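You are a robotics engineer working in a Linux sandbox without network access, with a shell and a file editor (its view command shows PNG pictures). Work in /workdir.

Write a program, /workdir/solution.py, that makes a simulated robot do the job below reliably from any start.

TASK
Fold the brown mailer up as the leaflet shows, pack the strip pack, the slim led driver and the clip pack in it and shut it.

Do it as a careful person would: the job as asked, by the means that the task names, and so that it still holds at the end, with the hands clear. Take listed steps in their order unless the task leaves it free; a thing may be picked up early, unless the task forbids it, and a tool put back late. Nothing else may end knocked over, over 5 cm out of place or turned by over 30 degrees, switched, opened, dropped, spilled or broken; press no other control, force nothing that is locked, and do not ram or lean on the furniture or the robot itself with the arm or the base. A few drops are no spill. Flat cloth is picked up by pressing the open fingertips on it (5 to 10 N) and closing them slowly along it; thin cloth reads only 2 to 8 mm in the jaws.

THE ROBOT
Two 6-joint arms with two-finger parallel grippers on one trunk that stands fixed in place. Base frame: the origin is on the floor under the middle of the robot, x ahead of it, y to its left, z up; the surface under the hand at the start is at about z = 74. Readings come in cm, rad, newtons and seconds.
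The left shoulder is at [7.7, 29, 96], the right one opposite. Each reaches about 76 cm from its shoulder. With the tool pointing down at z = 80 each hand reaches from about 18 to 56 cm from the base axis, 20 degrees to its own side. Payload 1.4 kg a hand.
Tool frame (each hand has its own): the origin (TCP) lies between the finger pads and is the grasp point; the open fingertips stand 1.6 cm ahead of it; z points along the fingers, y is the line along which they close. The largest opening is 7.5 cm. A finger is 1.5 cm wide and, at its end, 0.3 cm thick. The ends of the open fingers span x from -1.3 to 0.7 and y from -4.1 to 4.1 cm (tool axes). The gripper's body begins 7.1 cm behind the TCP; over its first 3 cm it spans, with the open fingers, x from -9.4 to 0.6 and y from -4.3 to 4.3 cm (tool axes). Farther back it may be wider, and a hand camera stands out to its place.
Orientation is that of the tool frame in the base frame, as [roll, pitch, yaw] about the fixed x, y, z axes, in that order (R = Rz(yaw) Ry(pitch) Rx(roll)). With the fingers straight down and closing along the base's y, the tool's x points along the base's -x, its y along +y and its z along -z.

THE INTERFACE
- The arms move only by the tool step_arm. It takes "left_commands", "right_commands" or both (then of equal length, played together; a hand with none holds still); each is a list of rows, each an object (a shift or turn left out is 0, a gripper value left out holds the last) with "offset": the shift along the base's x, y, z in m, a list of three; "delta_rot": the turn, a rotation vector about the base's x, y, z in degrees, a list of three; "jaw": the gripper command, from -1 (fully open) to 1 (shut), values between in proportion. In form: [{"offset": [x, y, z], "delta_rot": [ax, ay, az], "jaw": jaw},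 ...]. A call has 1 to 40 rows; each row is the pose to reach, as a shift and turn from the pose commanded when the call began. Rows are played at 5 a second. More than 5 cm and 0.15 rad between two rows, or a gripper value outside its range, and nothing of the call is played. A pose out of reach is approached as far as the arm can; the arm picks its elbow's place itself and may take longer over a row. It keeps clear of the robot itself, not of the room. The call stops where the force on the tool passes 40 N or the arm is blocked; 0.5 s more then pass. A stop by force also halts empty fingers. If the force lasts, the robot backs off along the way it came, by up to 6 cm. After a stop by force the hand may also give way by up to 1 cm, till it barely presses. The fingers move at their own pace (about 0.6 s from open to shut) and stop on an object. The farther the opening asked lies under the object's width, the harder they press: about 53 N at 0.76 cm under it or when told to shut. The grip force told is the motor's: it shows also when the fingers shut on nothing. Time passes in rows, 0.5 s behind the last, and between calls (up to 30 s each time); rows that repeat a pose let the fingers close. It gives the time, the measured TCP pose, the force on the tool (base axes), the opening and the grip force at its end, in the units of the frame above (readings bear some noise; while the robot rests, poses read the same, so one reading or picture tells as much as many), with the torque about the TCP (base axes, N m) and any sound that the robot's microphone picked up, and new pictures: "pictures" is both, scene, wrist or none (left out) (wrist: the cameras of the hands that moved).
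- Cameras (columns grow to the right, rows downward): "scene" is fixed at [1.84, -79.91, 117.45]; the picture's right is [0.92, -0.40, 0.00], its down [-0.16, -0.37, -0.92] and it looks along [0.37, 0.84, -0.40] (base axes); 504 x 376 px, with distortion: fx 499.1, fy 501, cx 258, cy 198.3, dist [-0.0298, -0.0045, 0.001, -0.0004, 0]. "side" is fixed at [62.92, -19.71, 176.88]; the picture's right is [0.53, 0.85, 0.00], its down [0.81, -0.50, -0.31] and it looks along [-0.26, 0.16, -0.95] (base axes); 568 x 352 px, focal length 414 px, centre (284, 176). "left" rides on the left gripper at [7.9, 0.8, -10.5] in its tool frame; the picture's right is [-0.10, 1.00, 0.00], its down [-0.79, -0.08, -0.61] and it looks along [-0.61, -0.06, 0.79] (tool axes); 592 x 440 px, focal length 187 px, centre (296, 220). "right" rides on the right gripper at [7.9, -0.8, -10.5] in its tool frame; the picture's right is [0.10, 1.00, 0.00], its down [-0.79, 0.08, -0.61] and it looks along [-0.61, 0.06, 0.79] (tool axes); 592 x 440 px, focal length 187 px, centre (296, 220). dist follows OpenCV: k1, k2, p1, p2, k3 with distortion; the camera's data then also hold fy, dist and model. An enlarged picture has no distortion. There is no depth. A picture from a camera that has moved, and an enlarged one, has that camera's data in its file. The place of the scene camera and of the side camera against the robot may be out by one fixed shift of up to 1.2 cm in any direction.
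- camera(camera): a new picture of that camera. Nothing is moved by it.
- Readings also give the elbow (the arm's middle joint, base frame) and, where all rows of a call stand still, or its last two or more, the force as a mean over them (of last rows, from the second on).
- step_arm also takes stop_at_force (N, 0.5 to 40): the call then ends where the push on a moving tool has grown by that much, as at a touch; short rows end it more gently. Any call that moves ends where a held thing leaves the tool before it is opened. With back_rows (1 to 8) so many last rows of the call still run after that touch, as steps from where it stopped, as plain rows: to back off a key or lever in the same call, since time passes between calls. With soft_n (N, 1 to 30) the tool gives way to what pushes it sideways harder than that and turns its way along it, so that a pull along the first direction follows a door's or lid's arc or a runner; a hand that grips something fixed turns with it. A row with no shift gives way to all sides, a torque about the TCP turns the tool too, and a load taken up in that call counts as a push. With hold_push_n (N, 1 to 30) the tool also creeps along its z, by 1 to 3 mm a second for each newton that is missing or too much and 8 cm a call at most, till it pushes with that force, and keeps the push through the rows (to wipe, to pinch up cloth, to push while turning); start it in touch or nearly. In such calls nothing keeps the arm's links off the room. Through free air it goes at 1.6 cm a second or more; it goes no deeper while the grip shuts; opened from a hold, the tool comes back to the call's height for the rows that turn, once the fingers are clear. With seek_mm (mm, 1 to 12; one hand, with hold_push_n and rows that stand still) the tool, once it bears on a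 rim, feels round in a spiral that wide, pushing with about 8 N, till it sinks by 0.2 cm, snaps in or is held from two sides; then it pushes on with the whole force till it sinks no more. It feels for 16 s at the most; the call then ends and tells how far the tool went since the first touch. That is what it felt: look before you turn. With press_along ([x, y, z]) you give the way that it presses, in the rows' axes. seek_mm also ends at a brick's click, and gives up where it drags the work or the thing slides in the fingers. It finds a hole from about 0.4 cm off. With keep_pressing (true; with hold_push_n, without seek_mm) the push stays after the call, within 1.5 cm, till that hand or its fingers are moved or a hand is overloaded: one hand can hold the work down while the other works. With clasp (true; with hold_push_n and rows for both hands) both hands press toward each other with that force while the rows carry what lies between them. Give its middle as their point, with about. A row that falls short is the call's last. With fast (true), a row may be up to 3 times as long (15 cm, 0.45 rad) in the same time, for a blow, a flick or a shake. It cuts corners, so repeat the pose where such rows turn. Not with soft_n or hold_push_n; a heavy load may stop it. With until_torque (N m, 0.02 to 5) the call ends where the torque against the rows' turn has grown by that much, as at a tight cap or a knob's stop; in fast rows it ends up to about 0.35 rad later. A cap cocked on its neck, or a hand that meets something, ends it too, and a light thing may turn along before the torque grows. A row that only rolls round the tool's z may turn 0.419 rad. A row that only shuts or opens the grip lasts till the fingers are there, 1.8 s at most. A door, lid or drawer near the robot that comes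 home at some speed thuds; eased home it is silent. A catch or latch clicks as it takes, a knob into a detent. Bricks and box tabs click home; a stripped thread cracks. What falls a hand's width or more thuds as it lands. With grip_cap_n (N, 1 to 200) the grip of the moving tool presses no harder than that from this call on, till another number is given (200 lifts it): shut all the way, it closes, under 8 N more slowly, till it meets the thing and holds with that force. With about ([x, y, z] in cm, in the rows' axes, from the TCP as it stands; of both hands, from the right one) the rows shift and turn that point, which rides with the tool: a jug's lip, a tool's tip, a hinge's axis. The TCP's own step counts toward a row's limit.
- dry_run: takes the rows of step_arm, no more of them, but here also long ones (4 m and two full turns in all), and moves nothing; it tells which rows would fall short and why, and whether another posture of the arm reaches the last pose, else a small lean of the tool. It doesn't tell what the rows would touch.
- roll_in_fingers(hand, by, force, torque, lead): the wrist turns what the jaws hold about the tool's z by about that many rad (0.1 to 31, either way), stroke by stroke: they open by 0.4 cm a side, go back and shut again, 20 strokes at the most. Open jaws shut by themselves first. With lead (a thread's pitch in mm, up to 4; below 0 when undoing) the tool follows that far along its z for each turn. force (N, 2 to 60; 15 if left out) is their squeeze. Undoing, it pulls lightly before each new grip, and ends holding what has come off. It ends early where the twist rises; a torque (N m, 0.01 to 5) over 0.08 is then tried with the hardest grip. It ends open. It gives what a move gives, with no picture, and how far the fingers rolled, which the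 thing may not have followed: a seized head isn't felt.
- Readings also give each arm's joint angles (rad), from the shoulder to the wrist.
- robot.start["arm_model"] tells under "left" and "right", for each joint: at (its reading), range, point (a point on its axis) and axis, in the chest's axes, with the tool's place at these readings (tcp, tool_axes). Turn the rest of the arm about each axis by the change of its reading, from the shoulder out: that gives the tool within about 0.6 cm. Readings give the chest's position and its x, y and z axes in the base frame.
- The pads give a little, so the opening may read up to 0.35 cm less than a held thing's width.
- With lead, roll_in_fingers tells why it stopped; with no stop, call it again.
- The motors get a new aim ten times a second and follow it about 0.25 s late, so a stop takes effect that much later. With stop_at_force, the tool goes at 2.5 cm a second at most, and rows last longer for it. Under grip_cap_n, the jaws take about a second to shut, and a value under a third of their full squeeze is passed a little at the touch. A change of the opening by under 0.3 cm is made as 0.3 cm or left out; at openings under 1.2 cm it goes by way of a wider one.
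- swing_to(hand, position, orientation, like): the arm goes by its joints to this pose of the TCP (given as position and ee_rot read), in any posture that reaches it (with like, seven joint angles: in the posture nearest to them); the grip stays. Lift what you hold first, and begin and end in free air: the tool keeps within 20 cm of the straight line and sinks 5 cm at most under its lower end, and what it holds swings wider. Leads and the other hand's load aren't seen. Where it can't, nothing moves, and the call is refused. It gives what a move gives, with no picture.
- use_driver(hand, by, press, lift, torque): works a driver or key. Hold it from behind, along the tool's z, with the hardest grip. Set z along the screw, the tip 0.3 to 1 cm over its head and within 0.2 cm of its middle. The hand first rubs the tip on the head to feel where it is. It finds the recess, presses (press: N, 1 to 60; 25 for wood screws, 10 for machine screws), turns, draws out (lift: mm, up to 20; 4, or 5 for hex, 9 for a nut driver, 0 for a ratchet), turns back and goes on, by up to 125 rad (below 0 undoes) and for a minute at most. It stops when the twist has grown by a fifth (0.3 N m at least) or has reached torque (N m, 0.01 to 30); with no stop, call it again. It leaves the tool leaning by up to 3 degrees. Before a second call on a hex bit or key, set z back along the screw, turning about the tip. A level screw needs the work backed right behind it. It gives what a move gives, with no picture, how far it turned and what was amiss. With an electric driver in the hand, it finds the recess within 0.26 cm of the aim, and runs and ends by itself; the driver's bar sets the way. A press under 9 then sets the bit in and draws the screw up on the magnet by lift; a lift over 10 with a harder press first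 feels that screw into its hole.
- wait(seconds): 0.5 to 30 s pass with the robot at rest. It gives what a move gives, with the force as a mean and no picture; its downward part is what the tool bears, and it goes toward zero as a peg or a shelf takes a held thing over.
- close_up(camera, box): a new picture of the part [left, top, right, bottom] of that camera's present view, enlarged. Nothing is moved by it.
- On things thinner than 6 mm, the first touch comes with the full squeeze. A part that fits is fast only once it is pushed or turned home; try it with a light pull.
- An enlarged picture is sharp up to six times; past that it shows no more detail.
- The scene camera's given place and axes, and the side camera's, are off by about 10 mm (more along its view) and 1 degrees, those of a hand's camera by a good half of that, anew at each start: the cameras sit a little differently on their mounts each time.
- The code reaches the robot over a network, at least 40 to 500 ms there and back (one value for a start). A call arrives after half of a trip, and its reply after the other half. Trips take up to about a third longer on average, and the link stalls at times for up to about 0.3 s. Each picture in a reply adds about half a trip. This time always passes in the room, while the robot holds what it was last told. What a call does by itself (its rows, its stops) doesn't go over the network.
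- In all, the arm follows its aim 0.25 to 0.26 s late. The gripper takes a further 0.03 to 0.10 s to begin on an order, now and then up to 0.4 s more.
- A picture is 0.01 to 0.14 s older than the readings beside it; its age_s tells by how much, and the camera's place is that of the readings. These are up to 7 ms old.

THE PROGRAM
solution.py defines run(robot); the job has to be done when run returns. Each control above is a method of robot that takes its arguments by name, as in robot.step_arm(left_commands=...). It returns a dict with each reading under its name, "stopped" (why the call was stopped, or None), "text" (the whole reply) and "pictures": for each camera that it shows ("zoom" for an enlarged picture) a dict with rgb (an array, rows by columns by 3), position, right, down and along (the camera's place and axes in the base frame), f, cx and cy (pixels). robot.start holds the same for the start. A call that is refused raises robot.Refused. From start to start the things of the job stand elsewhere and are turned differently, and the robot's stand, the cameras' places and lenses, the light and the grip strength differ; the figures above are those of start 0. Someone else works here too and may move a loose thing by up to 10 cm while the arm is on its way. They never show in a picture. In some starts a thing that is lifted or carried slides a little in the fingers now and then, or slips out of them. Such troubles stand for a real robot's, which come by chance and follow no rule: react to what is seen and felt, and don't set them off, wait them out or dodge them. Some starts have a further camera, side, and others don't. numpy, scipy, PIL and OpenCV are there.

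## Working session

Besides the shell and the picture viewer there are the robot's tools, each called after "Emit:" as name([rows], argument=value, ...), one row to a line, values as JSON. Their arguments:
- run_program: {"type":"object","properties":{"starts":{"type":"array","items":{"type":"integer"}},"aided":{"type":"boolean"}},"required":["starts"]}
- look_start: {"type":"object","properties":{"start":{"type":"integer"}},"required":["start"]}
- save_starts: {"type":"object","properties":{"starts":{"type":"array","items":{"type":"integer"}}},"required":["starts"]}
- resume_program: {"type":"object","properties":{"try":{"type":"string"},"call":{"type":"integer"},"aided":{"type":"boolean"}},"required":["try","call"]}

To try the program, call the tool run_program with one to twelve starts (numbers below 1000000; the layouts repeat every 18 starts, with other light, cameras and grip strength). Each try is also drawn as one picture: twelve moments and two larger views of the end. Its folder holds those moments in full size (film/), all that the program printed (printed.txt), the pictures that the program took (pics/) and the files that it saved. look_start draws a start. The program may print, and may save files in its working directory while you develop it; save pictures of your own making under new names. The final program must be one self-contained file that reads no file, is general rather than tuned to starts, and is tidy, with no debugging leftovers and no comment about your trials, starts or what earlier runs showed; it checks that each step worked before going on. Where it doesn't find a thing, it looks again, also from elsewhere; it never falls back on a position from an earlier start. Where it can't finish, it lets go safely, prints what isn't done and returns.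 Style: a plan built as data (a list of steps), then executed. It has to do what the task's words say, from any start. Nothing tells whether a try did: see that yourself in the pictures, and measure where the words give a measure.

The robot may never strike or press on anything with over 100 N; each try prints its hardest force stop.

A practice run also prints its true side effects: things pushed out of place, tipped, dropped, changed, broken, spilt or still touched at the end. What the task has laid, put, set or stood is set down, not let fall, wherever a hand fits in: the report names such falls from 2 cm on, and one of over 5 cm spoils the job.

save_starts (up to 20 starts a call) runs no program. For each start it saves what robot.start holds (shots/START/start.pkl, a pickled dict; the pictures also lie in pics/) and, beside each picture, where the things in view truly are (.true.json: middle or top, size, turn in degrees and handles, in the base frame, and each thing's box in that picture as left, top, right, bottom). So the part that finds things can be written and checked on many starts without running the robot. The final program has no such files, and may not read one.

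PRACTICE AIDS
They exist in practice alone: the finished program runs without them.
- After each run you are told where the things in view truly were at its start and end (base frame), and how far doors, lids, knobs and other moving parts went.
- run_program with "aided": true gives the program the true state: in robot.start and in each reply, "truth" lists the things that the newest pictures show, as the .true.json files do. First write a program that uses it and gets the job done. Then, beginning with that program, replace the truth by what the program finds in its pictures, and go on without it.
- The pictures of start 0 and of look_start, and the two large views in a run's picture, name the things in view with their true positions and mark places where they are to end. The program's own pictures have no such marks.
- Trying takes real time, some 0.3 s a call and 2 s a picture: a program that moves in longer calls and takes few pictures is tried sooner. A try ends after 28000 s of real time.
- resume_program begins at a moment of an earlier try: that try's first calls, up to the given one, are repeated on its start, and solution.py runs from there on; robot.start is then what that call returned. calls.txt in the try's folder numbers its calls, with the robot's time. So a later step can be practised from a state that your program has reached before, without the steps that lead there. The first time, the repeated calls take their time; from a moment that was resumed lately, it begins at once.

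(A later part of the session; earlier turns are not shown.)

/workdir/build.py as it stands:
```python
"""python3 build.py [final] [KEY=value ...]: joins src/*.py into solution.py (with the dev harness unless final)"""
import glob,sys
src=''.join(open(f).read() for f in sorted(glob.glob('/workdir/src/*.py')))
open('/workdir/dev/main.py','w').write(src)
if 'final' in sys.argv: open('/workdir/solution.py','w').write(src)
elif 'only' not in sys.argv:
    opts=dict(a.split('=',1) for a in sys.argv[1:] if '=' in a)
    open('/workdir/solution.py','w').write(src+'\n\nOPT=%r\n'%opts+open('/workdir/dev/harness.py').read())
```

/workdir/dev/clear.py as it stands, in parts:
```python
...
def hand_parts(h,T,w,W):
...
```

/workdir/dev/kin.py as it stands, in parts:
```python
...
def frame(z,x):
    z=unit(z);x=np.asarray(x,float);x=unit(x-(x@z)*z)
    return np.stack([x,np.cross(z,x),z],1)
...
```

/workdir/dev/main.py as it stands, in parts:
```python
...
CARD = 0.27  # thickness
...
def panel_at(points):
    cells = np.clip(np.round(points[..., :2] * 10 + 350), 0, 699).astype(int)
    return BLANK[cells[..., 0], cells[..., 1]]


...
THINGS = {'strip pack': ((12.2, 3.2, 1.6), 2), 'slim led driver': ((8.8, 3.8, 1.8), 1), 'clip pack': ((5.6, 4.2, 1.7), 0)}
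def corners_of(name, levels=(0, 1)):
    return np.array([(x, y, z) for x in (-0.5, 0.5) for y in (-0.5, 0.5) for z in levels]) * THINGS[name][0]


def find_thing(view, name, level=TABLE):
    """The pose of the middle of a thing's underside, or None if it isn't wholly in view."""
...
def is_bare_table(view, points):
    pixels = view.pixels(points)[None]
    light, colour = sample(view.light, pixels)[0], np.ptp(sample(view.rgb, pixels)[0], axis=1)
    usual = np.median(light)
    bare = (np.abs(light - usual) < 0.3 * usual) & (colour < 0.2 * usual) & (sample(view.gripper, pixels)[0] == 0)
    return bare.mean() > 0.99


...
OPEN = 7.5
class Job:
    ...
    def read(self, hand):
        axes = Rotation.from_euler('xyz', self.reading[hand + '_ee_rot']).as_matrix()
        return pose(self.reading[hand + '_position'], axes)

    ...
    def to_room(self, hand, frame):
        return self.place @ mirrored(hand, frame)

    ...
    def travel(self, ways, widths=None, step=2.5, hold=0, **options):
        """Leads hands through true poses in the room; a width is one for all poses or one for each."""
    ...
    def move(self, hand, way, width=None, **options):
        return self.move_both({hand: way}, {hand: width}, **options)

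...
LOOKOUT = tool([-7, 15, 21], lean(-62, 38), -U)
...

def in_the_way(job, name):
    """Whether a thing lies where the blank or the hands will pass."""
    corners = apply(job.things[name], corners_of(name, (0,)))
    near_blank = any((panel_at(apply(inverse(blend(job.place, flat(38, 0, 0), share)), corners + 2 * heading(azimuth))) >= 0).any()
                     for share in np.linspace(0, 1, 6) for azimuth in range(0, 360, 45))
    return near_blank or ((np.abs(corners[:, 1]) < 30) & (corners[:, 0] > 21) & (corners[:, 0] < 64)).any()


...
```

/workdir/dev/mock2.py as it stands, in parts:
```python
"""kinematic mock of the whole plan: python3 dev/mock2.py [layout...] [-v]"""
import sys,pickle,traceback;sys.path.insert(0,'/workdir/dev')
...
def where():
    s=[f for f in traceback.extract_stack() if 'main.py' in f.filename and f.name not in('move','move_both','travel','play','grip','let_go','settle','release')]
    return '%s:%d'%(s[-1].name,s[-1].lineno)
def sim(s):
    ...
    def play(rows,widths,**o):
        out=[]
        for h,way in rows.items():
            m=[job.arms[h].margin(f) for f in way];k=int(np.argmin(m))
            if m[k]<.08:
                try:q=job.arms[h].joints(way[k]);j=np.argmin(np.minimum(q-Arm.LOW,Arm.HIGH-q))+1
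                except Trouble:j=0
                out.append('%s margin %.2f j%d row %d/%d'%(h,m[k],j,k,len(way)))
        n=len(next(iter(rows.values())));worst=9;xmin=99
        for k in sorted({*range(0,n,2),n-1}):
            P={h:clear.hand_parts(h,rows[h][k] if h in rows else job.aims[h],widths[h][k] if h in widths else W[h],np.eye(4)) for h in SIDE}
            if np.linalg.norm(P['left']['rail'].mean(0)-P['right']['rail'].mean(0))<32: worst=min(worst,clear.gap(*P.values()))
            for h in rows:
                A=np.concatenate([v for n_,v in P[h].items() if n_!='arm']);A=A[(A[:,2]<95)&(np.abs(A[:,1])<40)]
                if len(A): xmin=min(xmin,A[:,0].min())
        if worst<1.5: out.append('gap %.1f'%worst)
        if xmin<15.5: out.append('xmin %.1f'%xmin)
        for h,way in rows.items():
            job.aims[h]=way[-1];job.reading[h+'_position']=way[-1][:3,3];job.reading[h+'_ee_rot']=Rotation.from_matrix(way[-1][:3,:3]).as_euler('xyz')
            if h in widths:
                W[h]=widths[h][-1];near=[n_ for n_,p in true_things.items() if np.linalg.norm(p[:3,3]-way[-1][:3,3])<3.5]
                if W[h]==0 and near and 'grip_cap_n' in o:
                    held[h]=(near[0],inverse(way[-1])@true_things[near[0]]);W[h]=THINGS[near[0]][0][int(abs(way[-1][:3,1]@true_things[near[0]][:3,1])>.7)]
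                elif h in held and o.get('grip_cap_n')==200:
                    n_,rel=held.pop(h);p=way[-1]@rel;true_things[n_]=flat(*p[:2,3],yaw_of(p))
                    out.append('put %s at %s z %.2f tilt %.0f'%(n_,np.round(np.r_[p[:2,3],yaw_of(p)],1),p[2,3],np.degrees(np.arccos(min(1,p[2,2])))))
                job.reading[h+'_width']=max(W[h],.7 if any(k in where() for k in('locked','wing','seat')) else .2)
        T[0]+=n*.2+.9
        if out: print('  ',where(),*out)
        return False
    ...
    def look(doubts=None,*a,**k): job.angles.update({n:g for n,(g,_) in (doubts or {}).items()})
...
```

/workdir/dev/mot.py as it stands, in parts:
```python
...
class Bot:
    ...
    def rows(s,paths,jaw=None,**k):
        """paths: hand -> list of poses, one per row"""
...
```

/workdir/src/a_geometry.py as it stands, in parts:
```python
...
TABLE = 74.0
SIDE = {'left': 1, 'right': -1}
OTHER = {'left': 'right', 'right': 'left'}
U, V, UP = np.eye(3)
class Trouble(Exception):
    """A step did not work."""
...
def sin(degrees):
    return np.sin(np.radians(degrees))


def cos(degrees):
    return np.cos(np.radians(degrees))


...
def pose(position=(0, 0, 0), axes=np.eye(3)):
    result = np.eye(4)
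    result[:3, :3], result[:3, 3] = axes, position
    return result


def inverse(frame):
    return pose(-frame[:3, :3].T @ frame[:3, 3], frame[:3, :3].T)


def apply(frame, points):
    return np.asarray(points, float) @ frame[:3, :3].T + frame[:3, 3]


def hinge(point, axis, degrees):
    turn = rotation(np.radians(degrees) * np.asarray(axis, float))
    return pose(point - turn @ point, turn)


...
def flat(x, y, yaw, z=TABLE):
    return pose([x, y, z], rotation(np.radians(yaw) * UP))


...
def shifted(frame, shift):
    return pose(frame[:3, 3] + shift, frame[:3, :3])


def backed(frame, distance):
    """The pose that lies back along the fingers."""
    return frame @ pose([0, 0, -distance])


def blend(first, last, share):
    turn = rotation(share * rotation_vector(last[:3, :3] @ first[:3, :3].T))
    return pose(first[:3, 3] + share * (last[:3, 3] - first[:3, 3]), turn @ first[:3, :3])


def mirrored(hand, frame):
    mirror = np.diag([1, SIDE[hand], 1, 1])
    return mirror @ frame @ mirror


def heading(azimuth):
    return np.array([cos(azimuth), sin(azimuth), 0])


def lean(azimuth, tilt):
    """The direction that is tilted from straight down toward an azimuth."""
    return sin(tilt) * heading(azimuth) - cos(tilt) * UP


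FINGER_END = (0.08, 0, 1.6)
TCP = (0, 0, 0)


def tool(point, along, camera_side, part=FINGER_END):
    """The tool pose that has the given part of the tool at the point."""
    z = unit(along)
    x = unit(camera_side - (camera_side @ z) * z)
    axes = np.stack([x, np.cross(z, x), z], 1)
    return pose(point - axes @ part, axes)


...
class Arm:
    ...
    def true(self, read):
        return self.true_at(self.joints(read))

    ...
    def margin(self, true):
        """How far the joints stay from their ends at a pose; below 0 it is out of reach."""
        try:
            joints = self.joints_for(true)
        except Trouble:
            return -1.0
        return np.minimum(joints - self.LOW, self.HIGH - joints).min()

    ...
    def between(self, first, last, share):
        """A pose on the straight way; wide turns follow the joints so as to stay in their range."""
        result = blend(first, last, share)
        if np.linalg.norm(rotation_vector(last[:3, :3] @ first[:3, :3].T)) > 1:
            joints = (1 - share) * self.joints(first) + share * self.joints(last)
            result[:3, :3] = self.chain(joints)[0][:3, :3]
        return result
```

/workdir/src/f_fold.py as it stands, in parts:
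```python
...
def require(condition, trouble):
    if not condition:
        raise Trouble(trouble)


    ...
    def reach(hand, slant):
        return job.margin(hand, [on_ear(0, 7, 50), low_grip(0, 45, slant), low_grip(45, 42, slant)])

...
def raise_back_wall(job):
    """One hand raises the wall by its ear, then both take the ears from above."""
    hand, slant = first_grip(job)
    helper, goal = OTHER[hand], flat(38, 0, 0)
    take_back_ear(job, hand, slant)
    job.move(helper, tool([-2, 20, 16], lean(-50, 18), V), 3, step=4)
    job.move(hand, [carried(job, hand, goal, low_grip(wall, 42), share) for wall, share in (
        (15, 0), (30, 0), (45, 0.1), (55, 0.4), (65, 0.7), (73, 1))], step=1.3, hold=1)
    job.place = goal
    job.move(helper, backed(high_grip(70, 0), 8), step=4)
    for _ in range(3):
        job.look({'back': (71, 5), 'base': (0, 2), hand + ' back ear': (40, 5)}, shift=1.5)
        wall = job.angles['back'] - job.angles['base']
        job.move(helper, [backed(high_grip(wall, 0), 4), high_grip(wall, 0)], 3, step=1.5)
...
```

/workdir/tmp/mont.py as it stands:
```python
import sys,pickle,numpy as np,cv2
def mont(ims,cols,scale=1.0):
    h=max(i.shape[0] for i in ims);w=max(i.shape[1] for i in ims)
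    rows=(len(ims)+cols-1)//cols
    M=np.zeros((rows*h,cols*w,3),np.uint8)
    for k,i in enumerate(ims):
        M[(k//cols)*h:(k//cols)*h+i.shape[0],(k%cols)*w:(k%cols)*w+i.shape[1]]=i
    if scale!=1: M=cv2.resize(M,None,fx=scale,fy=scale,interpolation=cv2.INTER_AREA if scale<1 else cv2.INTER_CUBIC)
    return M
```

```bash
cd /workdir && ./L
```

```text
/workdir/runs/069_start2/
#1 3s look_for_blank:715 L[-1.0 13.9 22.0] lag[-0.0 -0.1 0.0] F[-4 1 -2] w7.50 R[-0.9 14.0 22.0] lag[0.1 -0.0 0.0] F[-4 2 -2] w7.50 box[1.3 6.1 -6.8] st[26.1 -25.4 74.8 -113.0 0.0] sl[41.6 39.9 74.9 -89.0 0.0] cl[58.9 34.8 74.8 174.0 0.0]
#4 6s calibrate:756 L[-1.1 11.3 14.5] lag[-0.1 -0.1 0.1] F[1 -0 0] w7.50 R[1.9 16.4 14.6] lag[-0.1 -0.0 0.2] F[-1 1 1] w7.50 box[-1.8 0.9 -0.7] 
#7 10s calibrate:756 L[8.0 8.5 7.8] lag[-0.0 0.1 0.1] F[0 -1 2] w7.50 R[11.0 13.9 7.7] lag[-0.1 0.1 0.0] F[-0 0 2] w7.50 box[0.9 -0.3 1.1] 
#10 16s calibrate:756 L[-1.0 12.2 5.6] lag[-0.1 0.0 -0.1] F[2 -0 -2] w7.50 R[3.2 19.6 5.7] lag[0.2 -0.0 -0.1] F[3 -1 -2] w7.50 box[0.8 -0.1 0.2] 
#13 20s calibrate:756 L[9.9 11.4 12.6] lag[-0.1 -0.1 0.1] F[-1 0 1] w7.50 R[12.9 15.9 12.6] lag[-0.0 -0.1 0.1] F[-1 1 0] w7.50 box[0.9 0.2 -0.5] 
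#16 26s calibrate:756 L[3.7 9.8 6.4] lag[0.0 0.0 -0.1] F[3 -1 -1] w7.50 R[6.6 15.9 6.3] lag[-0.0 0.0 -0.1] F[2 -1 -1] w7.50 box[1.0 0.1 -0.2] 
#19 32s calibrate:756 L[11.6 13.9 9.9] lag[-0.1 -0.0 0.1] F[1 -0 1] w7.50 R[15.4 17.9 9.9] lag[-0.0 0.1 0.0] F[0 -0 1] w7.50 box[1.0 0.2 -0.0] 
#22 36s calibrate:756 L[2.6 6.4 4.5] lag[0.1 -0.1 0.0] F[3 -1 -1] w7.50 R[4.8 12.5 4.6] lag[0.0 -0.1 0.1] F[-1 1 1] w7.50 box[1.3 0.2 0.0] 
left foot [-0.5 -0.3 -0.3] [0.0 -0.2 -0.1] joints [0.1 -0.4 0.3 2.0 1.1 -0.1] mount [0.42 0.01 -0.40] [0.3 -0.7 0.8]
right foot [0.5 0.3 -0.5] [-0.1 -0.5 -0.0] joints [-0.0 -0.4 1.3 2.5 -0.1 -1.5] mount [-0.29 -0.21 -0.97] [0.1 1.3 -1.2]
gauge [-1.28 -0.20 -0.01] blank [36.3 6.1 -6.8]
=== call 25, 39 s: find the things
#26 41s look_for_thing:1231 L[-2.0 23.8 22.0] lag[-0.1 -0.1 0.0] F[-3 0 -1] w7.50 
#28 44s look_for_thing:1231 R[5.1 35.6 22.0] lag[-0.1 -0.1 0.0] F[-4 -0 -1] w7.50 
#30 46s look_for_thing:1231 L[-2.0 23.8 22.1] lag[-0.1 -0.1 0.1] F[-2 -0 -1] w7.50 
#32 47s look_for_thing:1231 R[5.2 35.6 22.0] lag[0.0 -0.1 -0.0] F[-2 0 -1] w7.50 
#33 47s look_for_thing:1231 L[-2.0 23.8 22.1] lag[-0.1 -0.1 0.1] F[-2 -0 -1] w7.50 
STOPPED find the things Trouble('a place is out of reach')
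final {'Rfe': 0, 'Router': 0, 'Rtop': 0, 'Rinner': 0, 'front': 0, 'Rbe': 0, 'back': 0, 'Lfe': 0, 'Rwing': 0, 'Louter': 0, 'Ltop': 0, 'Lbe': 0, 'Linner': 0, 'Lwing': 0, 'lid': 0, 'base': 0}
```

```bash
cd /workdir && ls runs/069_start2/pics | head -60 | tr '\n' ' '; ./P '(002|003|027|029)_.*' 2 1
```

```text
000_left.json 000_left.png 000_right.json 000_right.png 000_scene.json 000_scene.png 000_side.json 000_side.png 002_left.json 002_left.png 003_right.json 003_right.png 006_left.json 006_left.png 007_right.json 007_right.png 009_left.json 009_left.png 010_right.json 010_right.png 014_left.json 014_left.png 015_right.json 015_right.png 017_left.json 017_left.png 018_right.json 018_right.png 021_left.json 021_left.png 022_right.json 022_right.png 025_left.json 025_left.png 026_right.json 026_right.png 028_left.json 028_left.png 029_right.json 029_right.png 033_left.json 033_left.png 036_right.json 036_right.png 038_left.json 038_left.png 040_right.json 040_right.png ['002_left.png', '003_right.png', '029_right.png']
```

View /workdir/tmp/a.png

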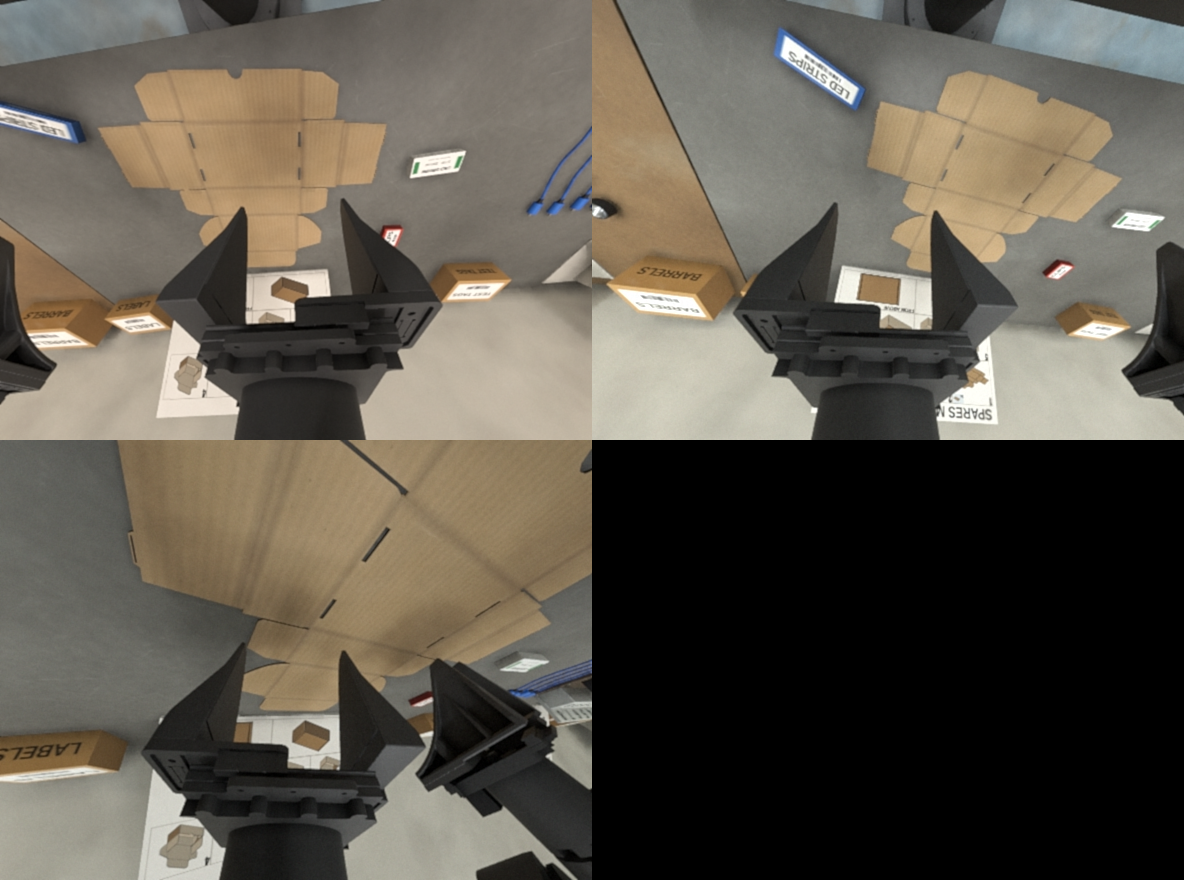

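```bash
cd /workdir && cat > src/g_pack.py <<'EOF'
# ---------------------------------------------------------------------------------- packing

SQUEEZE = 20
# Where each thing goes (u, v), and the tilt that keeps the hand clear of the lid.
BERTHS = {'slim led driver': (2.8, -3.05, 22), 'clip pack': (2.8, 4.75, 22), 'strip pack': (-1.1, 0, -3)}
SEARCH = ((36, 28), (36, -28), (56, 28), (56, -28), (50, 6), (28, 10), (28, -10), (40, 46), (40, -46), (50, -10))


def hand_for(place):
    return 'left' if place[1, 3] > -4 else 'right'


def overlook(x, y):
    """A pose from which the hand's camera sees that part of the table."""
    return tool([np.clip(x + 3, 30, 43), np.clip(y, -44, 44), TABLE + 18], lean(0, np.interp(x, [36, 60], [0, 28])), -U)


def survey(job, x, y):
    hand = hand_for(flat(x, y, 0))
    ways = {hand: overlook(x, y)}
    if abs(job.true(OTHER[hand])[1, 3] - y) < 28:
        ways[OTHER[hand]] = overlook(36, -34 * SIDE[hand])
    job.travel(ways, {hand: OPEN}, step=4, hold=1)
    return job.view(hand)


def look_for_thing(job, name, near=None):
    """Looks where the thing was last, then over the whole table."""
    for x, y in ([near[:2, 3]] if near is not None else []) + list(SEARCH):
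        view = survey(job, x, y)
        for other in THINGS:
            place = find_thing(view, other) if other == name or other not in job.things else None
            if place is not None:
                job.things[other] = place
            if place is not None and other == name:
                return
    raise Trouble(f'the {name} was not found')


def find_things(job):
    for name in THINGS:
        if name not in job.things:
            look_for_thing(job, name)


def thing_grip(turn, slant, tilt=0):
    """A grip from above in a thing's own frame; with no turn, the fingers close across its width."""
    along = cos(slant) * lean(90, tilt) + sin(slant) * U
    height = 0.3 + 0.7 * abs(sin(slant)) + 2.6 * abs(sin(tilt))
    return flat(0, 0, turn, 0) @ tool([0, 0, height], along, -U)


def packing_grips(name, hand):
    """The farther in a berth lies, the more the hand must slant to clear the far wall."""
    slant = np.interp(BERTHS[name][1] * SIDE[hand], [-5, -3, 0, 5], [30, 22, 15, 10])
    return [(turn, slant, 0) for turn in (0, 180)]


def approach(frame):
    return [shifted(backed(frame, 8), [-0.15 * (frame[0, 3] - 35), 0, 5]), backed(frame, 8), frame]


def choose_grip(job, hand, place, grips, inmost=-np.inf):
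    """Of the grips (turn, slant, tilt) that the hand can reach, the one that keeps it best off the room."""
    choices = []
    for grip in grips:
        way = approach(place @ thing_grip(*grip))
        hull = apply(way[-1], HULL)
        margin = min(job.arms[hand].margin(frame) for frame in way)
        overhang = max(0, hull[:, 0].max() - max(place[0, 3] + 2, 55))
        if margin > 0.12 and overhang < 6 and (SIDE[hand] * hull[:, 1]).min() > inmost:
            choices.append((overhang + abs(grip[2]) / 4 + abs(grip[1] - 15) / 30 - 4 * min(margin, 0.5), grip))
    return min(choices)[1] if choices else None


def pick(job, hand, name, grips):
    """Takes a thing, after a last look at it. Gives the hand's pose in the thing's frame, or None."""
    for _ in range(5):
        place = job.things[name]
        grip = choose_grip(job, hand, place, grips)
        if grip is None:
            return None
        held, width = thing_grip(*grip), THINGS[name][0][0 if grip[0] % 180 else 1]
        job.travel({hand: approach(place @ held)[:2]}, {hand: OPEN}, step=4, hold=1)
        seen = find_thing(job.view(hand), name)
        if seen is None:
            job.travel({hand: approach(place @ held)[0]})
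            look_for_thing(job, name, place)
            continue
        job.things[name] = seen = seen @ flat(0, 0, 180 * (seen[:2, 0] @ place[:2, 0] < 0), 0)
        if np.linalg.norm(seen[:3, 3] - place[:3, 3]) > 2.5 or seen[:2, 0] @ place[:2, 0] < cos(15):
            continue
        job.travel({hand: [backed(seen @ held, 3), seen @ held]}, {hand: min(OPEN, width + 2.4)}, step=1.5, hold=1)
        job.travel({hand: seen @ held}, {hand: 0}, hold=5, grip_cap_n=SQUEEZE)
        if abs(job.width(hand) - width) < 0.6:
            lag = (inverse(seen) @ job.true(hand) - held)[:3, 3]
            return shifted(held, lag - (lag @ held[:3, 1]) * held[:3, 1])
        job.travel({hand: seen @ held}, {hand: OPEN}, hold=2, grip_cap_n=200)
        job.travel({hand: backed(seen @ held, 8)})
    raise Trouble(f'the {name} could not be picked up')


def release(job, hand, way_out):
    job.travel({hand: job.arms[hand].true(job.aims[hand])}, {hand: job.width(hand) + 1}, hold=3, grip_cap_n=200)
    job.travel({hand: way_out})


def in_the_way(job, name):
    """Whether a thing lies where the blank or the hands will pass."""
    corners = apply(job.things[name], corners_of(name, (0,)))
    around = np.concatenate([corners + 3 * heading(azimuth) for azimuth in range(0, 360, 45)])
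    swept = any((panel_at(apply(inverse(blend(job.place, flat(38, 0, 0), share)), around)) >= 0).any()
                for share in np.linspace(0, 1, 6))
    return swept or ((np.abs(corners[:, 1]) < 30) & (corners[:, 0] > 21) & (corners[:, 0] < 64)).any()


def find_parking(job, hand, name):
    view = survey(job, 42, 38 * SIDE[hand])
    length, width, _ = THINGS[name][0]
    area = [(x, y, 0) for x in np.linspace(-length / 2 - 2, length / 2 + 2, 25)
            for y in np.linspace(-width / 2 - 2.5, width / 2 + 2.5, 15)]
    spots = [flat(x, y * SIDE[hand], 0) for x in range(30, 49, 2) for y in range(34, 51, 2)]
    for spot in sorted(spots, key=lambda spot: np.hypot(spot[0, 3] - 40, abs(spot[1, 3]) - 35)):
        if is_bare_table(view, apply(spot, area)) and is_ready(job, hand, name, spot):
            return spot
    raise Trouble(f'there is no room to set the {name} aside')


def is_ready(job, hand, name, place):
    """Whether a thing at this place is off the mailer's way, and can be taken from there for packing."""
    return not in_the_way(job, name, place) and choose_grip(job, hand, place, packing_grips(name, hand), 17)


def set_aside(job, name):
    for _ in range(4):
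        hand = hand_for(job.things[name])
        if is_ready(job, hand, name, job.things[name]):
            return
        spot = find_parking(job, hand, name)
        turns = (0, 180, 90, 270) if THINGS[name][0][0] < 6 else (0, 180)
        held = pick(job, hand, name, [(turn, slant, tilt) for turn in turns for slant in (-15, 0, 15, 30, 42)
                                      for tilt in (0, 8, -8, 16, -16, 24, -24)])
        require(held is not None, f'the {name} is out of reach')
        spot = max((spot, spot @ flat(0, 0, 180, 0)), key=lambda place: job.arms[hand].margin(place @ held))
        job.travel({hand: [shifted(job.true(hand), 3 * UP), shifted(spot @ held, 3 * UP)]})
        if job.width(hand) > 1:
            job.travel({hand: spot @ held}, step=1, hold=1)
        release(job, hand, backed(spot @ held, 8))
        look_for_thing(job, name, spot)
    raise Trouble(f'the {name} could not be set aside')


def pack(job, name):
    u, v, tilt = BERTHS[name]
    for _ in range(4):
        hand = hand_for(job.things[name])
        job.move(hand, shifted(LOOKOUT, [0, 12, 0]), step=4)
        held = pick(job, hand, name, packing_grips(name, hand))
        require(held is not None, f'the {name} is out of reach')
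        lowest = CARD + 0.05 + THINGS[name][0][1] / 2 * abs(sin(tilt))
        lying = hinge([u, 0, lowest], -V, tilt) @ flat(u, v, -90 * SIDE[hand] + 180 * (held[0, 0] > 0), lowest)
        berth = mirrored(hand, lying @ held)
        over = shifted(berth, 8.5 * -lean(0, tilt))
        job.travel({hand: shifted(job.true(hand), 3 * UP)})
        job.move(hand, [pose([over[0, 3], 21, 5.5], over[:3, :3]), pose([over[0, 3], 19, over[2, 3]], over[:3, :3]), over])
        if job.width(hand) > 1:
            job.move(hand, berth, step=1.2, hold=1)
            release(job, hand, job.to_room(hand, over))
            job.move(hand, LOOKOUT, step=4)
            job.look({'back': (90, 2), 'front': (90, 2)})
            return
        job.move(hand, LOOKOUT, step=4)
        look_for_thing(job, name, job.things[name])
    raise Trouble(f'the {name} could not be packed')


EOF
python3 - <<'EOF'
import re
def sub(f,a,b):
    s=open(f).read();assert a in s,(f,a);open(f,'w').write(s.replace(a,b))
sub('src/g_pack.py','''def in_the_way(job, name):
    """Whether a thing lies where the blank or the hands will pass."""
    corners = apply(job.things[name], corners_of''','''def in_the_way(job, name, place):
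    """Whether a thing at this place lies where the blank or the hands will pass."""
    corners = apply(place, corners_of''')
sub('src/a_geometry.py','''TCP = (0, 0, 0)
''','''TCP = (0, 0, 0)
# The outer corners of a hand's camera, of its fingers' rail and of its wrist.
HULL = np.array([(x, sign * y, z) for sign in (-1, 1) for x, y, z in (
    (9.6, 2, -13.3), (9.6, 2, -10.6), (-9.4, 4.4, -6.4), (0.6, 4.4, -6.4), (-8, 4, -19), (-0.8, 4, -19))])
''')
sub('src/a_geometry.py','''        """How far the joints stay from their ends at a pose; below 0 it is out of reach."""''','''        """How far a pose keeps the joints from their ends and the hand from the trunk; below 0 it is out of reach."""''')
sub('src/a_geometry.py','''        return np.minimum(joints - self.LOW, self.HIGH - joints).min()''','''        return min(*(joints - self.LOW), *(self.HIGH - joints), (apply(true, HULL)[:, 0].min() - 12.5) / 15)''')
sub('src/a_geometry.py','first[:3, :3].T)) > 1:','first[:3, :3].T)) > 0.5:')
sub('src/f_fold.py','''    job.move(helper, tool([-2, 20, 16], lean(-50, 18), V), 3, step=4)''','''    job.travel({helper: goal @ mirrored(helper, tool([-2, 22, 16], lean(-50, 18), V))}, {helper: 3}, step=4)''')
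sub('dev/mock2.py','''        if worst<1.5:''','''        for h,way in rows.items():
            for n_,p in true_things.items():
                if h in held and held[h][0]==n_: continue
                d=9
                for k in range(n):
                    if np.linalg.norm(way[k][:3,3]-p[:3,3])>22: continue
                    A=np.concatenate(list(clear.hand_parts(h,way[k],widths[h][k] if h in widths else W[h],np.eye(4)).values()))
                    Q=np.abs(apply(inverse(p),A)-[0,0,THINGS[n_][0][2]/2])-np.array(THINGS[n_][0])/2;d=min(d,np.linalg.norm(np.maximum(Q,0),axis=1).min())
                if d<1.5 and not any(k in where() for k in('pick','set_aside','pack')): out.append('%s near %s %.1f'%(h,n_,d))
        if 'pick' in where() and 'grip_cap_n' in o: out.append('%s at %s tool %s x %s'%(h,np.round(way[-1][:3,3]),np.round(way[-1][:3,2],2),np.round(way[-1][:3,0],1)))
        if worst<1.5:''')
sub('dev/mock2.py',"if xmin<15.5","if xmin<14")
EOF
python3 build.py only && time python3 dev/mock2.py hold_the_lid 2>&1 | grep -v "pack:.*put" | cut -c1-150
```

```text
layout 0 [ 34.  -2. -21.]
   pick:1311 right at [ 28. -34.  76.] tool [ 0. -0. -1.] x [-0.8 -0.6 -0. ]
   set_aside:1365 put strip pack at [ 40. -38.  -0.] z 74.00 tilt 0
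   pick:1311 left at [51. 13. 76.] tool [ 0.6   0.29 -0.74] x [-0.7 -0.3 -0.7]
   set_aside:1365 put clip pack at [38. 34. -0.] z 74.00 tilt 0
   raise_back_wall:1015 right margin 0.01 j6 row 3/6
   raise_front_wall:1056 right margin 0.04 j4 row 6/7
   raise_side:1154 left near clip pack 0.8
   pick:1311 left at [47. 39. 76.] tool [ 0.37 -0.07 -0.93] x [-0.9  0.2 -0.4]
   pick:1311 left at [38. 34. 76.] tool [ 0.18 -0.   -0.98] x [-1.   0.  -0.2]
   pick:1311 right at [ 40. -38.  76.] tool [ 0.26  0.   -0.97] x [-1.  -0.  -0.3]
  time 431
layout 1 [ 30. -14. -14.]
   pick:1311 left at [36. 26. 76.] tool [ 0.26 -0.03 -0.97] x [-1.   0.1 -0.3]
   set_aside:1365 put slim led driver at [40. 34. -0.] z 74.00 tilt 0
   pick:1311 left at [60.  9. 76.] tool [ 0.57  0.34 -0.74] x [-0.6 -0.4 -0.7]
   set_aside:1365 put clip pack at [40. 42. -0.] z 74.00 tilt 0
   pry_ear:950 right near strip pack 0.8
   pry_ear:951 right near strip pack 0.9
   pry_ear:952 right near strip pack 1.4
   raise_back_wall:1015 right margin 0.01 j6 row 3/6
   raise_front_wall:1056 right margin 0.04 j4 row 6/7
   raise_side:1154 left near slim led driver 0.9
   pick:1311 left at [39. 34. 76.] tool [ 0.38 -0.   -0.93] x [-0.9 -0.  -0.4]
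   pick:1311 left at [40. 42. 76.] tool [ 0.18 -0.   -0.98] x [-1.  -0.  -0.2]
   pick:1311 right at [ 38. -46.  76.] tool [ 0.15  0.21 -0.97] x [-0.6 -0.8 -0.3]
  time 431
layout 2 [36.  6. -7.]
   pick:1311 right at [ 26. -25.  76.] tool [ 0.1   0.24 -0.97] x [-0.4 -0.9 -0.3]
   set_aside:1365 put strip pack at [ 40. -34. 180.] z 74.00 tilt 0
   pick:1311 left at [58. 35. 76.] tool [ 0.67 -0.07 -0.74] x [-0.7  0.1 -0.7]
   set_aside:1365 put clip pack at [ 34.  36. 180.] z 74.00 tilt 0
   set_aside:1365 left margin -0.06 j3 row 3/4 xmin 11.6
   survey:1240 left margin 0.06 j3 row 0/8 xmin 13.4
   raise_back_wall:1015 right margin 0.01 j6 row 3/6
   raise_front_wall:1056 right margin 0.04 j4 row 6/7
   raise_side:1154 right near strip pack 0.6
   raise_side:1154 left near clip pack 0.3
   pick:1311 left at [42. 39. 76.] tool [-0.01  0.38 -0.93] x [ 0.  -0.9 -0.4]
   pick:1311 left at [34. 36. 76.] tool [ 0.18 -0.   -0.98] x [-1.   0.  -0.2]
   pick:1311 right at [ 40. -34.  76.] tool [ 0.26 -0.   -0.97] x [-1.   0.  -0.3]
  time 436
layout 3 [ 27. -10. -22.]
   pick:1311 right at [ 27. -48.  76.] tool [ 0.  0. -1.] x [-1.   0.1  0. ]
   set_aside:1365 put strip pack at [  40.  -38. -180.] z 74.00 tilt 0
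   pick:1311 left at [26. 18. 76.] tool [ 0. -0. -1.] x [-1.  -0.1  0. ]
   set_aside:1365 put slim led driver at [40. 34.  0.] z 74.00 tilt 0
   pick:1311 left at [51. -0. 76.] tool [ 0.38 -0.55 -0.74] x [-0.4  0.6 -0.7]
   set_aside:1365 put clip pack at [40. 42. -0.] z 74.00 tilt 0
   raise_back_wall:1015 left margin 0.01 j6 row 3/6
   raise_front_wall:1056 right margin 0.04 j4 row 6/7
   raise_side:1154 left near slim led driver 0.9
   pick:1311 left at [39. 34. 76.] tool [ 0.38 -0.   -0.93] x [-0.9 -0.  -0.4]
   pick:1311 left at [40. 42. 76.] tool [ 0.18 -0.   -0.98] x [-1.   0.  -0.2]
   pick:1311 right at [ 40. -38.  76.] tool [ 0.26 -0.   -0.97] x [-1.  -0.  -0.3]
  time 475
layout 4 [28.  2. -1.]
   pick:1311 right at [ 38. -27.  76.] tool [ 0.26  0.04 -0.97] x [-1.  -0.2 -0.3]
   set_aside:1365 put strip pack at [ 40. -36. 180.] z 74.00 tilt 0
   pick:1311 left at [44. 20. 76.] tool [ 0.2   0.16 -0.97] x [-0.8 -0.6 -0.3]
   set_aside:1365 put slim led driver at [40. 34.  0.] z 74.00 tilt 0
   pick:1311 left at [23. 31. 76.] tool [ 0.08 -0.25 -0.97] x [-0.3  0.9 -0.3]
   set_aside:1365 put clip pack at [ 40.  42. 180.] z 74.00 tilt 0
   raise_back_wall:1015 right margin 0.01 j6 row 3/6
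   raise_front_wall:1056 right margin 0.04 j4 row 6/7
   raise_side:1154 right near strip pack 0.6
   raise_side:1154 left near slim led driver 0.9
   pick:1311 left at [39. 34. 76.] tool [ 0.38  0.   -0.93] x [-0.9 -0.  -0.4]
   pick:1311 left at [40. 42. 76.] tool [ 0.18 -0.   -0.98] x [-1.   0.  -0.2]
   pick:1311 right at [ 40. -36.  76.] tool [ 0.26 -0.   -0.97] x [-1.   0.  -0.3]
  time 451
layout 5 [ 42.  -4. -17.]
   pick:1311 left at [33. 27. 76.] tool [ 0. -0. -1.] x [-1.  -0.3 -0. ]
   set_aside:1365 put slim led driver at [  40.   36. -180.] z 74.00 tilt 0
   pick:1311 left at [62. 31. 76.] tool [ 0.52 -0.42 -0.74] x [-0.6  0.5 -0.7]
   set_aside:1365 put clip pack at [40. 44. -0.] z 74.00 tilt 0
   pry_ear:950 right near strip pack 0.9
   pry_ear:951 right near strip pack 0.9
   raise_back_wall:1015 right margin 0.01 j6 row 3/6
   raise_front_wall:1056 right margin 0.04 j4 row 6/7
   raise_side:1154 right near strip pack 1.4
   raise_side:1154 left near slim led driver 0.9
   pick:1311 left at [39. 36. 76.] tool [ 0.38  0.   -0.93] x [-0.9 -0.  -0.4]
   pick:1311 left at [40. 44. 76.] tool [ 0.18  0.   -0.98] x [-1.  -0.  -0.2]
   pick:1311 right at [ 43. -34.  76.] tool [ 0.24  0.1  -0.97] x [-0.9 -0.4 -0.3]
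  time 426
layout 6 [ 31.  -9. -16.]
   pick:1301 xmin 13.8
   pick:1311 left at [21. 14. 76.] tool [ 0.07 -0.25 -0.97] x [-0.2  0.9 -0.3]
   set_aside:1365 put slim led driver at [40. 36.  0.] z 74.00 tilt 0
   pick:1311 left at [44. 28. 76.] tool [ 0.24 -0.09 -0.97] x [-0.9  0.3 -0.3]
   set_aside:1365 put clip pack at [40. 44. -0.] z 74.00 tilt 0
   pry_ear:950 right near strip pack 1.3
   raise_back_wall:1015 right margin 0.01 j6 row 3/6
   raise_front_wall:1056 right margin 0.04 j4 row 6/7
   raise_side:1154 left near slim led driver 0.9
   pick:1311 left at [39. 36. 76.] tool [ 0.38 -0.   -0.93] x [-0.9 -0.  -0.4]
   pick:1311 left at [40. 44. 76.] tool [ 0.18 -0.   -0.98] x [-1.  -0.  -0.2]
   pick:1311 right at [ 38. -42.  76.] tool [ 0.18 -0.19 -0.97] x [-0.7  0.7 -0.3]
  time 431
layout 7 [ 31.   9. -36.]
   pick:1311 right at [ 27. -32.  76.] tool [ 0. -0. -1.] x [-1.  -0.1 -0. ]
   set_aside:1365 put strip pack at [ 42. -34.  -0.] z 74.00 tilt 0
   pick:1311 left at [29. 38. 76.] tool [ 0.  0. -1.] x [-1.   0.1 -0. ]
   set_aside:1365 put slim led driver at [ 38.  46. 180.] z 74.00 tilt 0
   take_back_ear:958 xmin 13.8
   pry_ear:953 xmin 13.8
   raise_back_wall:1015 right margin 0.01 j6 row 3/6
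   raise_front_wall:1056 right margin 0.04 j4 row 6/7
   raise_side:1154 right near strip pack 1.1
   pick:1311 left at [37. 46. 76.] tool [ 0.38 -0.   -0.93] x [-0.9  0.  -0.4]
   pick:1311 left at [49. 40. 76.] tool [ 0.18  0.   -0.98] x [-1.   0.  -0.2]
   pick:1311 right at [ 42. -34.  76.] tool [ 0.26  0.   -0.97] x [-1.  -0.  -0.3]
  time 429
layout 8 [32.  0. 21.]
   pick:1311 right at [ 41. -30.  76.] tool [ 0.25  0.05 -0.97] x [-0.9 -0.2 -0.3]
   set_aside:1365 put strip pack at [ 40. -38. 180.] z 74.00 tilt 0
   raise_back_wall:1015 left margin 0.01 j6 row 3/6
   raise_front_wall:1056 right margin 0.04 j4 row 6/7
   pick:1311 left at [36. 44. 76.] tool [-0.14  0.35 -0.93] x [ 0.3 -0.9 -0.4]
   pick:1311 left at [58. 38. 76.] tool [ 0.07  0.16 -0.98] x [-0.4 -0.9 -0.2]
   pick:1311 right at [ 40. -38.  76.] tool [ 0.26 -0.   -0.97] x [-1.   0.  -0.3]
  time 416
layout 9 [ 33. -17.   2.]
   pick:1311 right at [ 29. -48.  76.] tool [ 0. -0. -1.] x [-0.9  0.3 -0. ]
   set_aside:1365 put strip pack at [ 44. -46. 180.] z 74.00 tilt 0
   pick:1311 left at [24. 23. 76.] tool [ 0.08 -0.24 -0.97] x [-0.3  0.9 -0.3]
   set_aside:1365 put slim led driver at [ 40.  34. 180.] z 74.00 tilt 0
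   pick:1311 left at [44.  7. 76.] tool [ 0.15 -0.21 -0.97] x [-0.6  0.8 -0.3]
   set_aside:1365 put clip pack at [ 40.  42. 180.] z 74.00 tilt 0
   raise_back_wall:1015 left margin 0.01 j6 row 3/6
   raise_front_wall:1056 right margin 0.04 j4 row 6/7
   raise_side:1154 left near slim led driver 0.9
   pick:1311 left at [39. 34. 76.] tool [ 0.38 -0.   -0.93] x [-0.9  0.  -0.4]
   pick:1311 left at [40. 42. 76.] tool [ 0.18 -0.   -0.98] x [-1.   0.  -0.2]
   pick:1311 right at [ 44. -46.  76.] tool [ 0.26  0.   -0.97] x [-1.   0.  -0.3]
  time 454
layout 10 [35.  0. -7.]
   pick:1311 right at [ 47. -32.  76.] tool [ 0.25  0.05 -0.97] x [-0.9 -0.2 -0.3]
   set_aside:1365 put strip pack at [ 40. -40.  -0.] z 74.00 tilt 0
   raise_back_wall:1015 right margin 0.01 j6 row 3/6
   raise_front_wall:1056 right margin 0.04 j4 row 6/7
   pick:1311 left at [46. 36. 76.] tool [ 0.37  0.09 -0.93] x [-0.9 -0.2 -0.4]
   pick:1311 left at [45. 49. 76.] tool [ 0.05  0.17 -0.98] x [-0.3 -0.9 -0.2]
   pick:1311 right at [ 40. -40.  76.] tool [ 0.26 -0.   -0.97] x [-1.   0.  -0.3]
  time 408
layout 11 [44. -2. -5.]
   pick:1311 right at [ 65. -40.  76.] tool [ 0.61 -0.27 -0.74] x [-0.7  0.3 -0.7]
   set_aside:1365 put strip pack at [ 40. -34.   0.] z 74.00 tilt 0
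   pick:1311 left at [59. 32. 76.] tool [ 0.19 -0.23 -0.96] x [ 0.2 -1.   0.3]
   set_aside:1365 put slim led driver at [40. 38.  0.] z 74.00 tilt 0
   pick:1311 left at [38. 29. 76.] tool [ 0.26  0.02 -0.97] x [-1.  -0.1 -0.3]
   set_aside:1365 put clip pack at [30. 36. -0.] z 74.00 tilt 0
   raise_back_wall:1015 right margin 0.01 j6 row 3/6
   raise_front_wall:1056 right margin 0.04 j4 row 6/7
   raise_side:1154 right near strip pack 0.6
   raise_side:1154 left near slim led driver 1.4 left near clip pack 0.8
   pick:1311 left at [39. 38. 76.] tool [ 0.38 -0.   -0.93] x [-0.9  0.  -0.4]
   pick:1311 left at [30. 36. 76.] tool [ 0.18  0.   -0.98] x [-1.   0.  -0.2]
   pick:1311 right at [ 40. -34.  76.] tool [ 0.26  0.   -0.97] x [-1.   0.  -0.3]
  time 470
layout 12 [33. -3. 14.]
   pick:1311 left at [42. 25. 76.] tool [ 0.08 -0.25 -0.97] x [-0.3  0.9 -0.3]
   set_aside:1365 put clip pack at [ 40.  34. 180.] z 74.00 tilt 0
   raise_back_wall:1015 left margin 0.01 j6 row 3/6
   raise_front_wall:1056 right margin 0.04 j4 row 6/7
   raise_side:1154 left near clip pack 1.4
   pick:1311 left at [51. 34. 76.] tool [ 0.04  0.38 -0.93] x [-0.1 -0.9 -0.4]
   pick:1311 left at [40. 34. 76.] tool [ 0.18  0.   -0.98] x [-1.   0.  -0.2]
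   pick:1311 right at [ 39. -37.  76.] tool [ 0.15  0.21 -0.97] x [-0.6 -0.8 -0.3]
  time 412
layout 13 [31.  5.  6.]
   look_for_blank:718 left margin -0.05 j4 row 0/12
   pick:1311 right at [ 31. -30.  76.] tool [-0. -0. -1.] x [-0.8 -0.5  0. ]
   set_aside:1365 put strip pack at [ 40. -34. 180.] z 74.00 tilt 0
   raise_back_wall:1015 left margin 0.01 j6 row 3/6
   raise_front_wall:1056 right margin 0.04 j4 row 6/7
   raise_side:1154 right near strip pack 0.6
   pick:1311 left at [39. 48. 76.] tool [ 0.28 -0.25 -0.93] x [-0.7  0.6 -0.4]
   pick:1311 left at [47. 36. 76.] tool [ 0.04 -0.17 -0.98] x [-0.2  1.  -0.2]
   pick:1311 right at [ 40. -34.  76.] tool [ 0.26 -0.   -0.97] x [-1.   0.  -0.3]
  time 408
layout 14 [ 27.  -4. -32.]
   pick:1311 right at [ 50. -33.  76.] tool [ 0.2  -0.64 -0.74] x [-0.2  0.7 -0.7]
   set_aside:1365 put strip pack at [ 40. -34. 180.] z 74.00 tilt 0
   pick:1311 left at [42. 33. 76.] tool [ 0.13 -0.23 -0.97] x [-0.5  0.8 -0.3]
   set_aside:1365 put slim led driver at [ 40.  44. 180.] z 74.00 tilt 0
   pick:1311 left at [53. 13. 76.] tool [ 0.52  0.42 -0.74] x [-0.6 -0.5 -0.7]
   set_aside:1365 put clip pack at [40. 34.  0.] z 74.00 tilt 0
  STOP bring the blank near no hand reaches a back ear
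  time 97
layout 15 [ 33.  -3. -13.]
   pick:1311 left at [29. 34. 76.] tool [ 0.16 -0.21 -0.97] x [-0.6  0.8 -0.3]
   set_aside:1365 put slim led driver at [  42.   34. -180.] z 74.00 tilt 0
   pick:1311 left at [53. 18. 76.] tool [ 0.67  0.04 -0.74] x [-0.7 -0.  -0.7]
   set_aside:1365 put clip pack at [40. 42.  0.] z 74.00 tilt 0
   raise_back_wall:1015 right margin 0.01 j6 row 3/6
   raise_front_wall:1056 right margin 0.04 j4 row 6/7
   raise_side:1154 right near strip pack 0.4
   raise_side:1154 left near slim led driver 1.4
   pick:1311 left at [41. 34. 76.] tool [ 0.38 -0.   -0.93] x [-0.9 -0.  -0.4]
   pick:1311 left at [40. 42. 76.] tool [ 0.18 -0.   -0.98] x [-1.  -0.  -0.2]
   pick:1311 right at [ 32. -38.  76.] tool [-0.07 -0.25 -0.97] x [ 0.3  0.9 -0.3]
  time 433
layout 16 [ 38.   4. -25.]
   pick:1311 right at [ 64. -28.  76.] tool [ 0.28  0.61 -0.74] x [-0.1 -0.7 -0.7]
   set_aside:1365 put strip pack at [ 40. -34. 180.] z 74.00 tilt 0
   pick:1311 left at [61. 26. 76.] tool [ 0.56 -0.36 -0.74] x [-0.6  0.4 -0.7]
   set_aside:1365 put clip pack at [  40.   34. -180.] z 74.00 tilt 0
   raise_back_wall:1015 right margin 0.01 j6 row 3/6
   raise_front_wall:1056 right margin 0.04 j4 row 6/7
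   raise_side:1154 right near strip pack 0.6
   raise_side:1154 left near clip pack 1.4
   pick:1311 left at [44. 40. 76.] tool [ 0.36 -0.12 -0.93] x [-0.9  0.3 -0.4]
   pick:1311 left at [40. 34. 76.] tool [ 0.18 -0.   -0.98] x [-1.  -0.  -0.2]
   pick:1311 right at [ 40. -34.  76.] tool [ 0.26 -0.   -0.97] x [-1.   0.  -0.3]
  time 436
layout 17 [ 34.   9. -32.]
   pick:1311 right at [ 43. -25.  76.] tool [ 0.2  -0.17 -0.97] x [-0.7  0.6 -0.3]
   set_aside:1365 put strip pack at [ 40. -36.   0.] z 74.00 tilt 0
   pick:1311 left at [36. 34. 76.] tool [ 0.26 -0.03 -0.97] x [-1.   0.1 -0.3]
   set_aside:1365 put clip pack at [44. 38.  0.] z 74.00 tilt 0
   raise_back_wall:1015 right margin 0.01 j6 row 3/6
   raise_front_wall:1056 right margin 0.04 j4 row 6/7
   raise_side:1154 right near strip pack 0.6
   pick:1311 left at [38. 48. 76.] tool [ 0.35 -0.14 -0.93] x [-0.9  0.3 -0.4]
   pick:1311 left at [44. 38. 76.] tool [ 0.18  0.   -0.98] x [-1.  -0.  -0.2]
   pick:1311 right at [ 40. -36.  76.] tool [ 0.26 -0.   -0.97] x [-1.  -0.  -0.3]
  time 432
real	2m1.469s
user	2m0.873s
sys	0m0.360s
```

```bash
cd /workdir && python3 -c "
import cv2,sys
sys.path.insert(0,'tmp')
from mont import mont
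import glob
f=['shots/14/pics/000_scene.png','shots/3/pics/000_scene.png']+glob.glob('shots/14/pics/000_side.png')+glob.glob('shots/3/pics/000_side.png')
print(f)
cv2.imwrite('tmp/a.png',mont([cv2.imread(x) for x in f],2,1.3))"; grep -h -i -m3 "robot itself\|its own\|trunk\|body" runs/*/log.txt | cut -c1-260 | sort | uniq | head -12
```

```text
['shots/14/pics/000_scene.png', 'shots/3/pics/000_scene.png', 'shots/14/pics/000_side.png', 'shots/3/pics/000_side.png']
  note #109: ["left hand out of reach, approached as far as the arm can: row 3 (row 3: the arm would meet the robot's body; short by 0.8 cm and 0.0 rad)"]
  note #10: ["left hand out of reach, approached as far as the arm can: row 12 (row 12: the arm would meet the robot's body; short by 1.1 cm and 0.122 rad)"]
  note #13: ["left hand out of reach, approached as far as the arm can: row 28 (row 28: the arm would meet the robot's body; short by 0.4 cm and 0.0 rad)", 'stops so far: 1, the hardest at 40 N']
  note #22: ["left hand out of reach, approached as far as the arm can: row 2 (row 2: the arm would meet the robot's body; short by 0.5 cm and 0.105 rad)"]
  note #31: ["left hand out of reach, approached as far as the arm can: row 1 (row 1: the arm would meet the robot's body; short by 1.3 cm and 0.0 rad)"]
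  note #32: ["left hand out of reach, approached as far as the arm can: row 1 (row 1: the arm would meet the robot's body; short by 1.5 cm and 0.017 rad)"]
  note #55: ["right hand out of reach, approached as far as the arm can: row 1 (row 1: the arm would meet the robot's body; short by 0.7 cm and 0.0 rad)"]
  note #56: ["right hand out of reach, approached as far as the arm can: row 2 (row 2: the arm would meet the robot's body; short by 0.5 cm and 0.0 rad)"]
  note #57: ["right hand out of reach, approached as far as the arm can: row 2 (row 2: the arm would meet the robot's body; short by 0.5 cm and 0.0 rad)"]
limit 0 -90 20 20.9 left hand would fall short: row 1 (row 1: the arm would meet the robot's body; short by 1.1 cm and 0.07 rad; no clear posture reaches the last pose fr
limit 0 180 20 19.8 left hand would fall short: row 1 (row 1: the arm would meet the robot's body; short by 0.6 cm and 0.0 rad; no clear posture reaches the last pose fro
limit 0 90 20 20.9 left hand would fall short: row 1 (row 1: the arm would meet the robot's body; short by 0.6 cm and 0.035 rad; no clear posture reaches the last pose f
```

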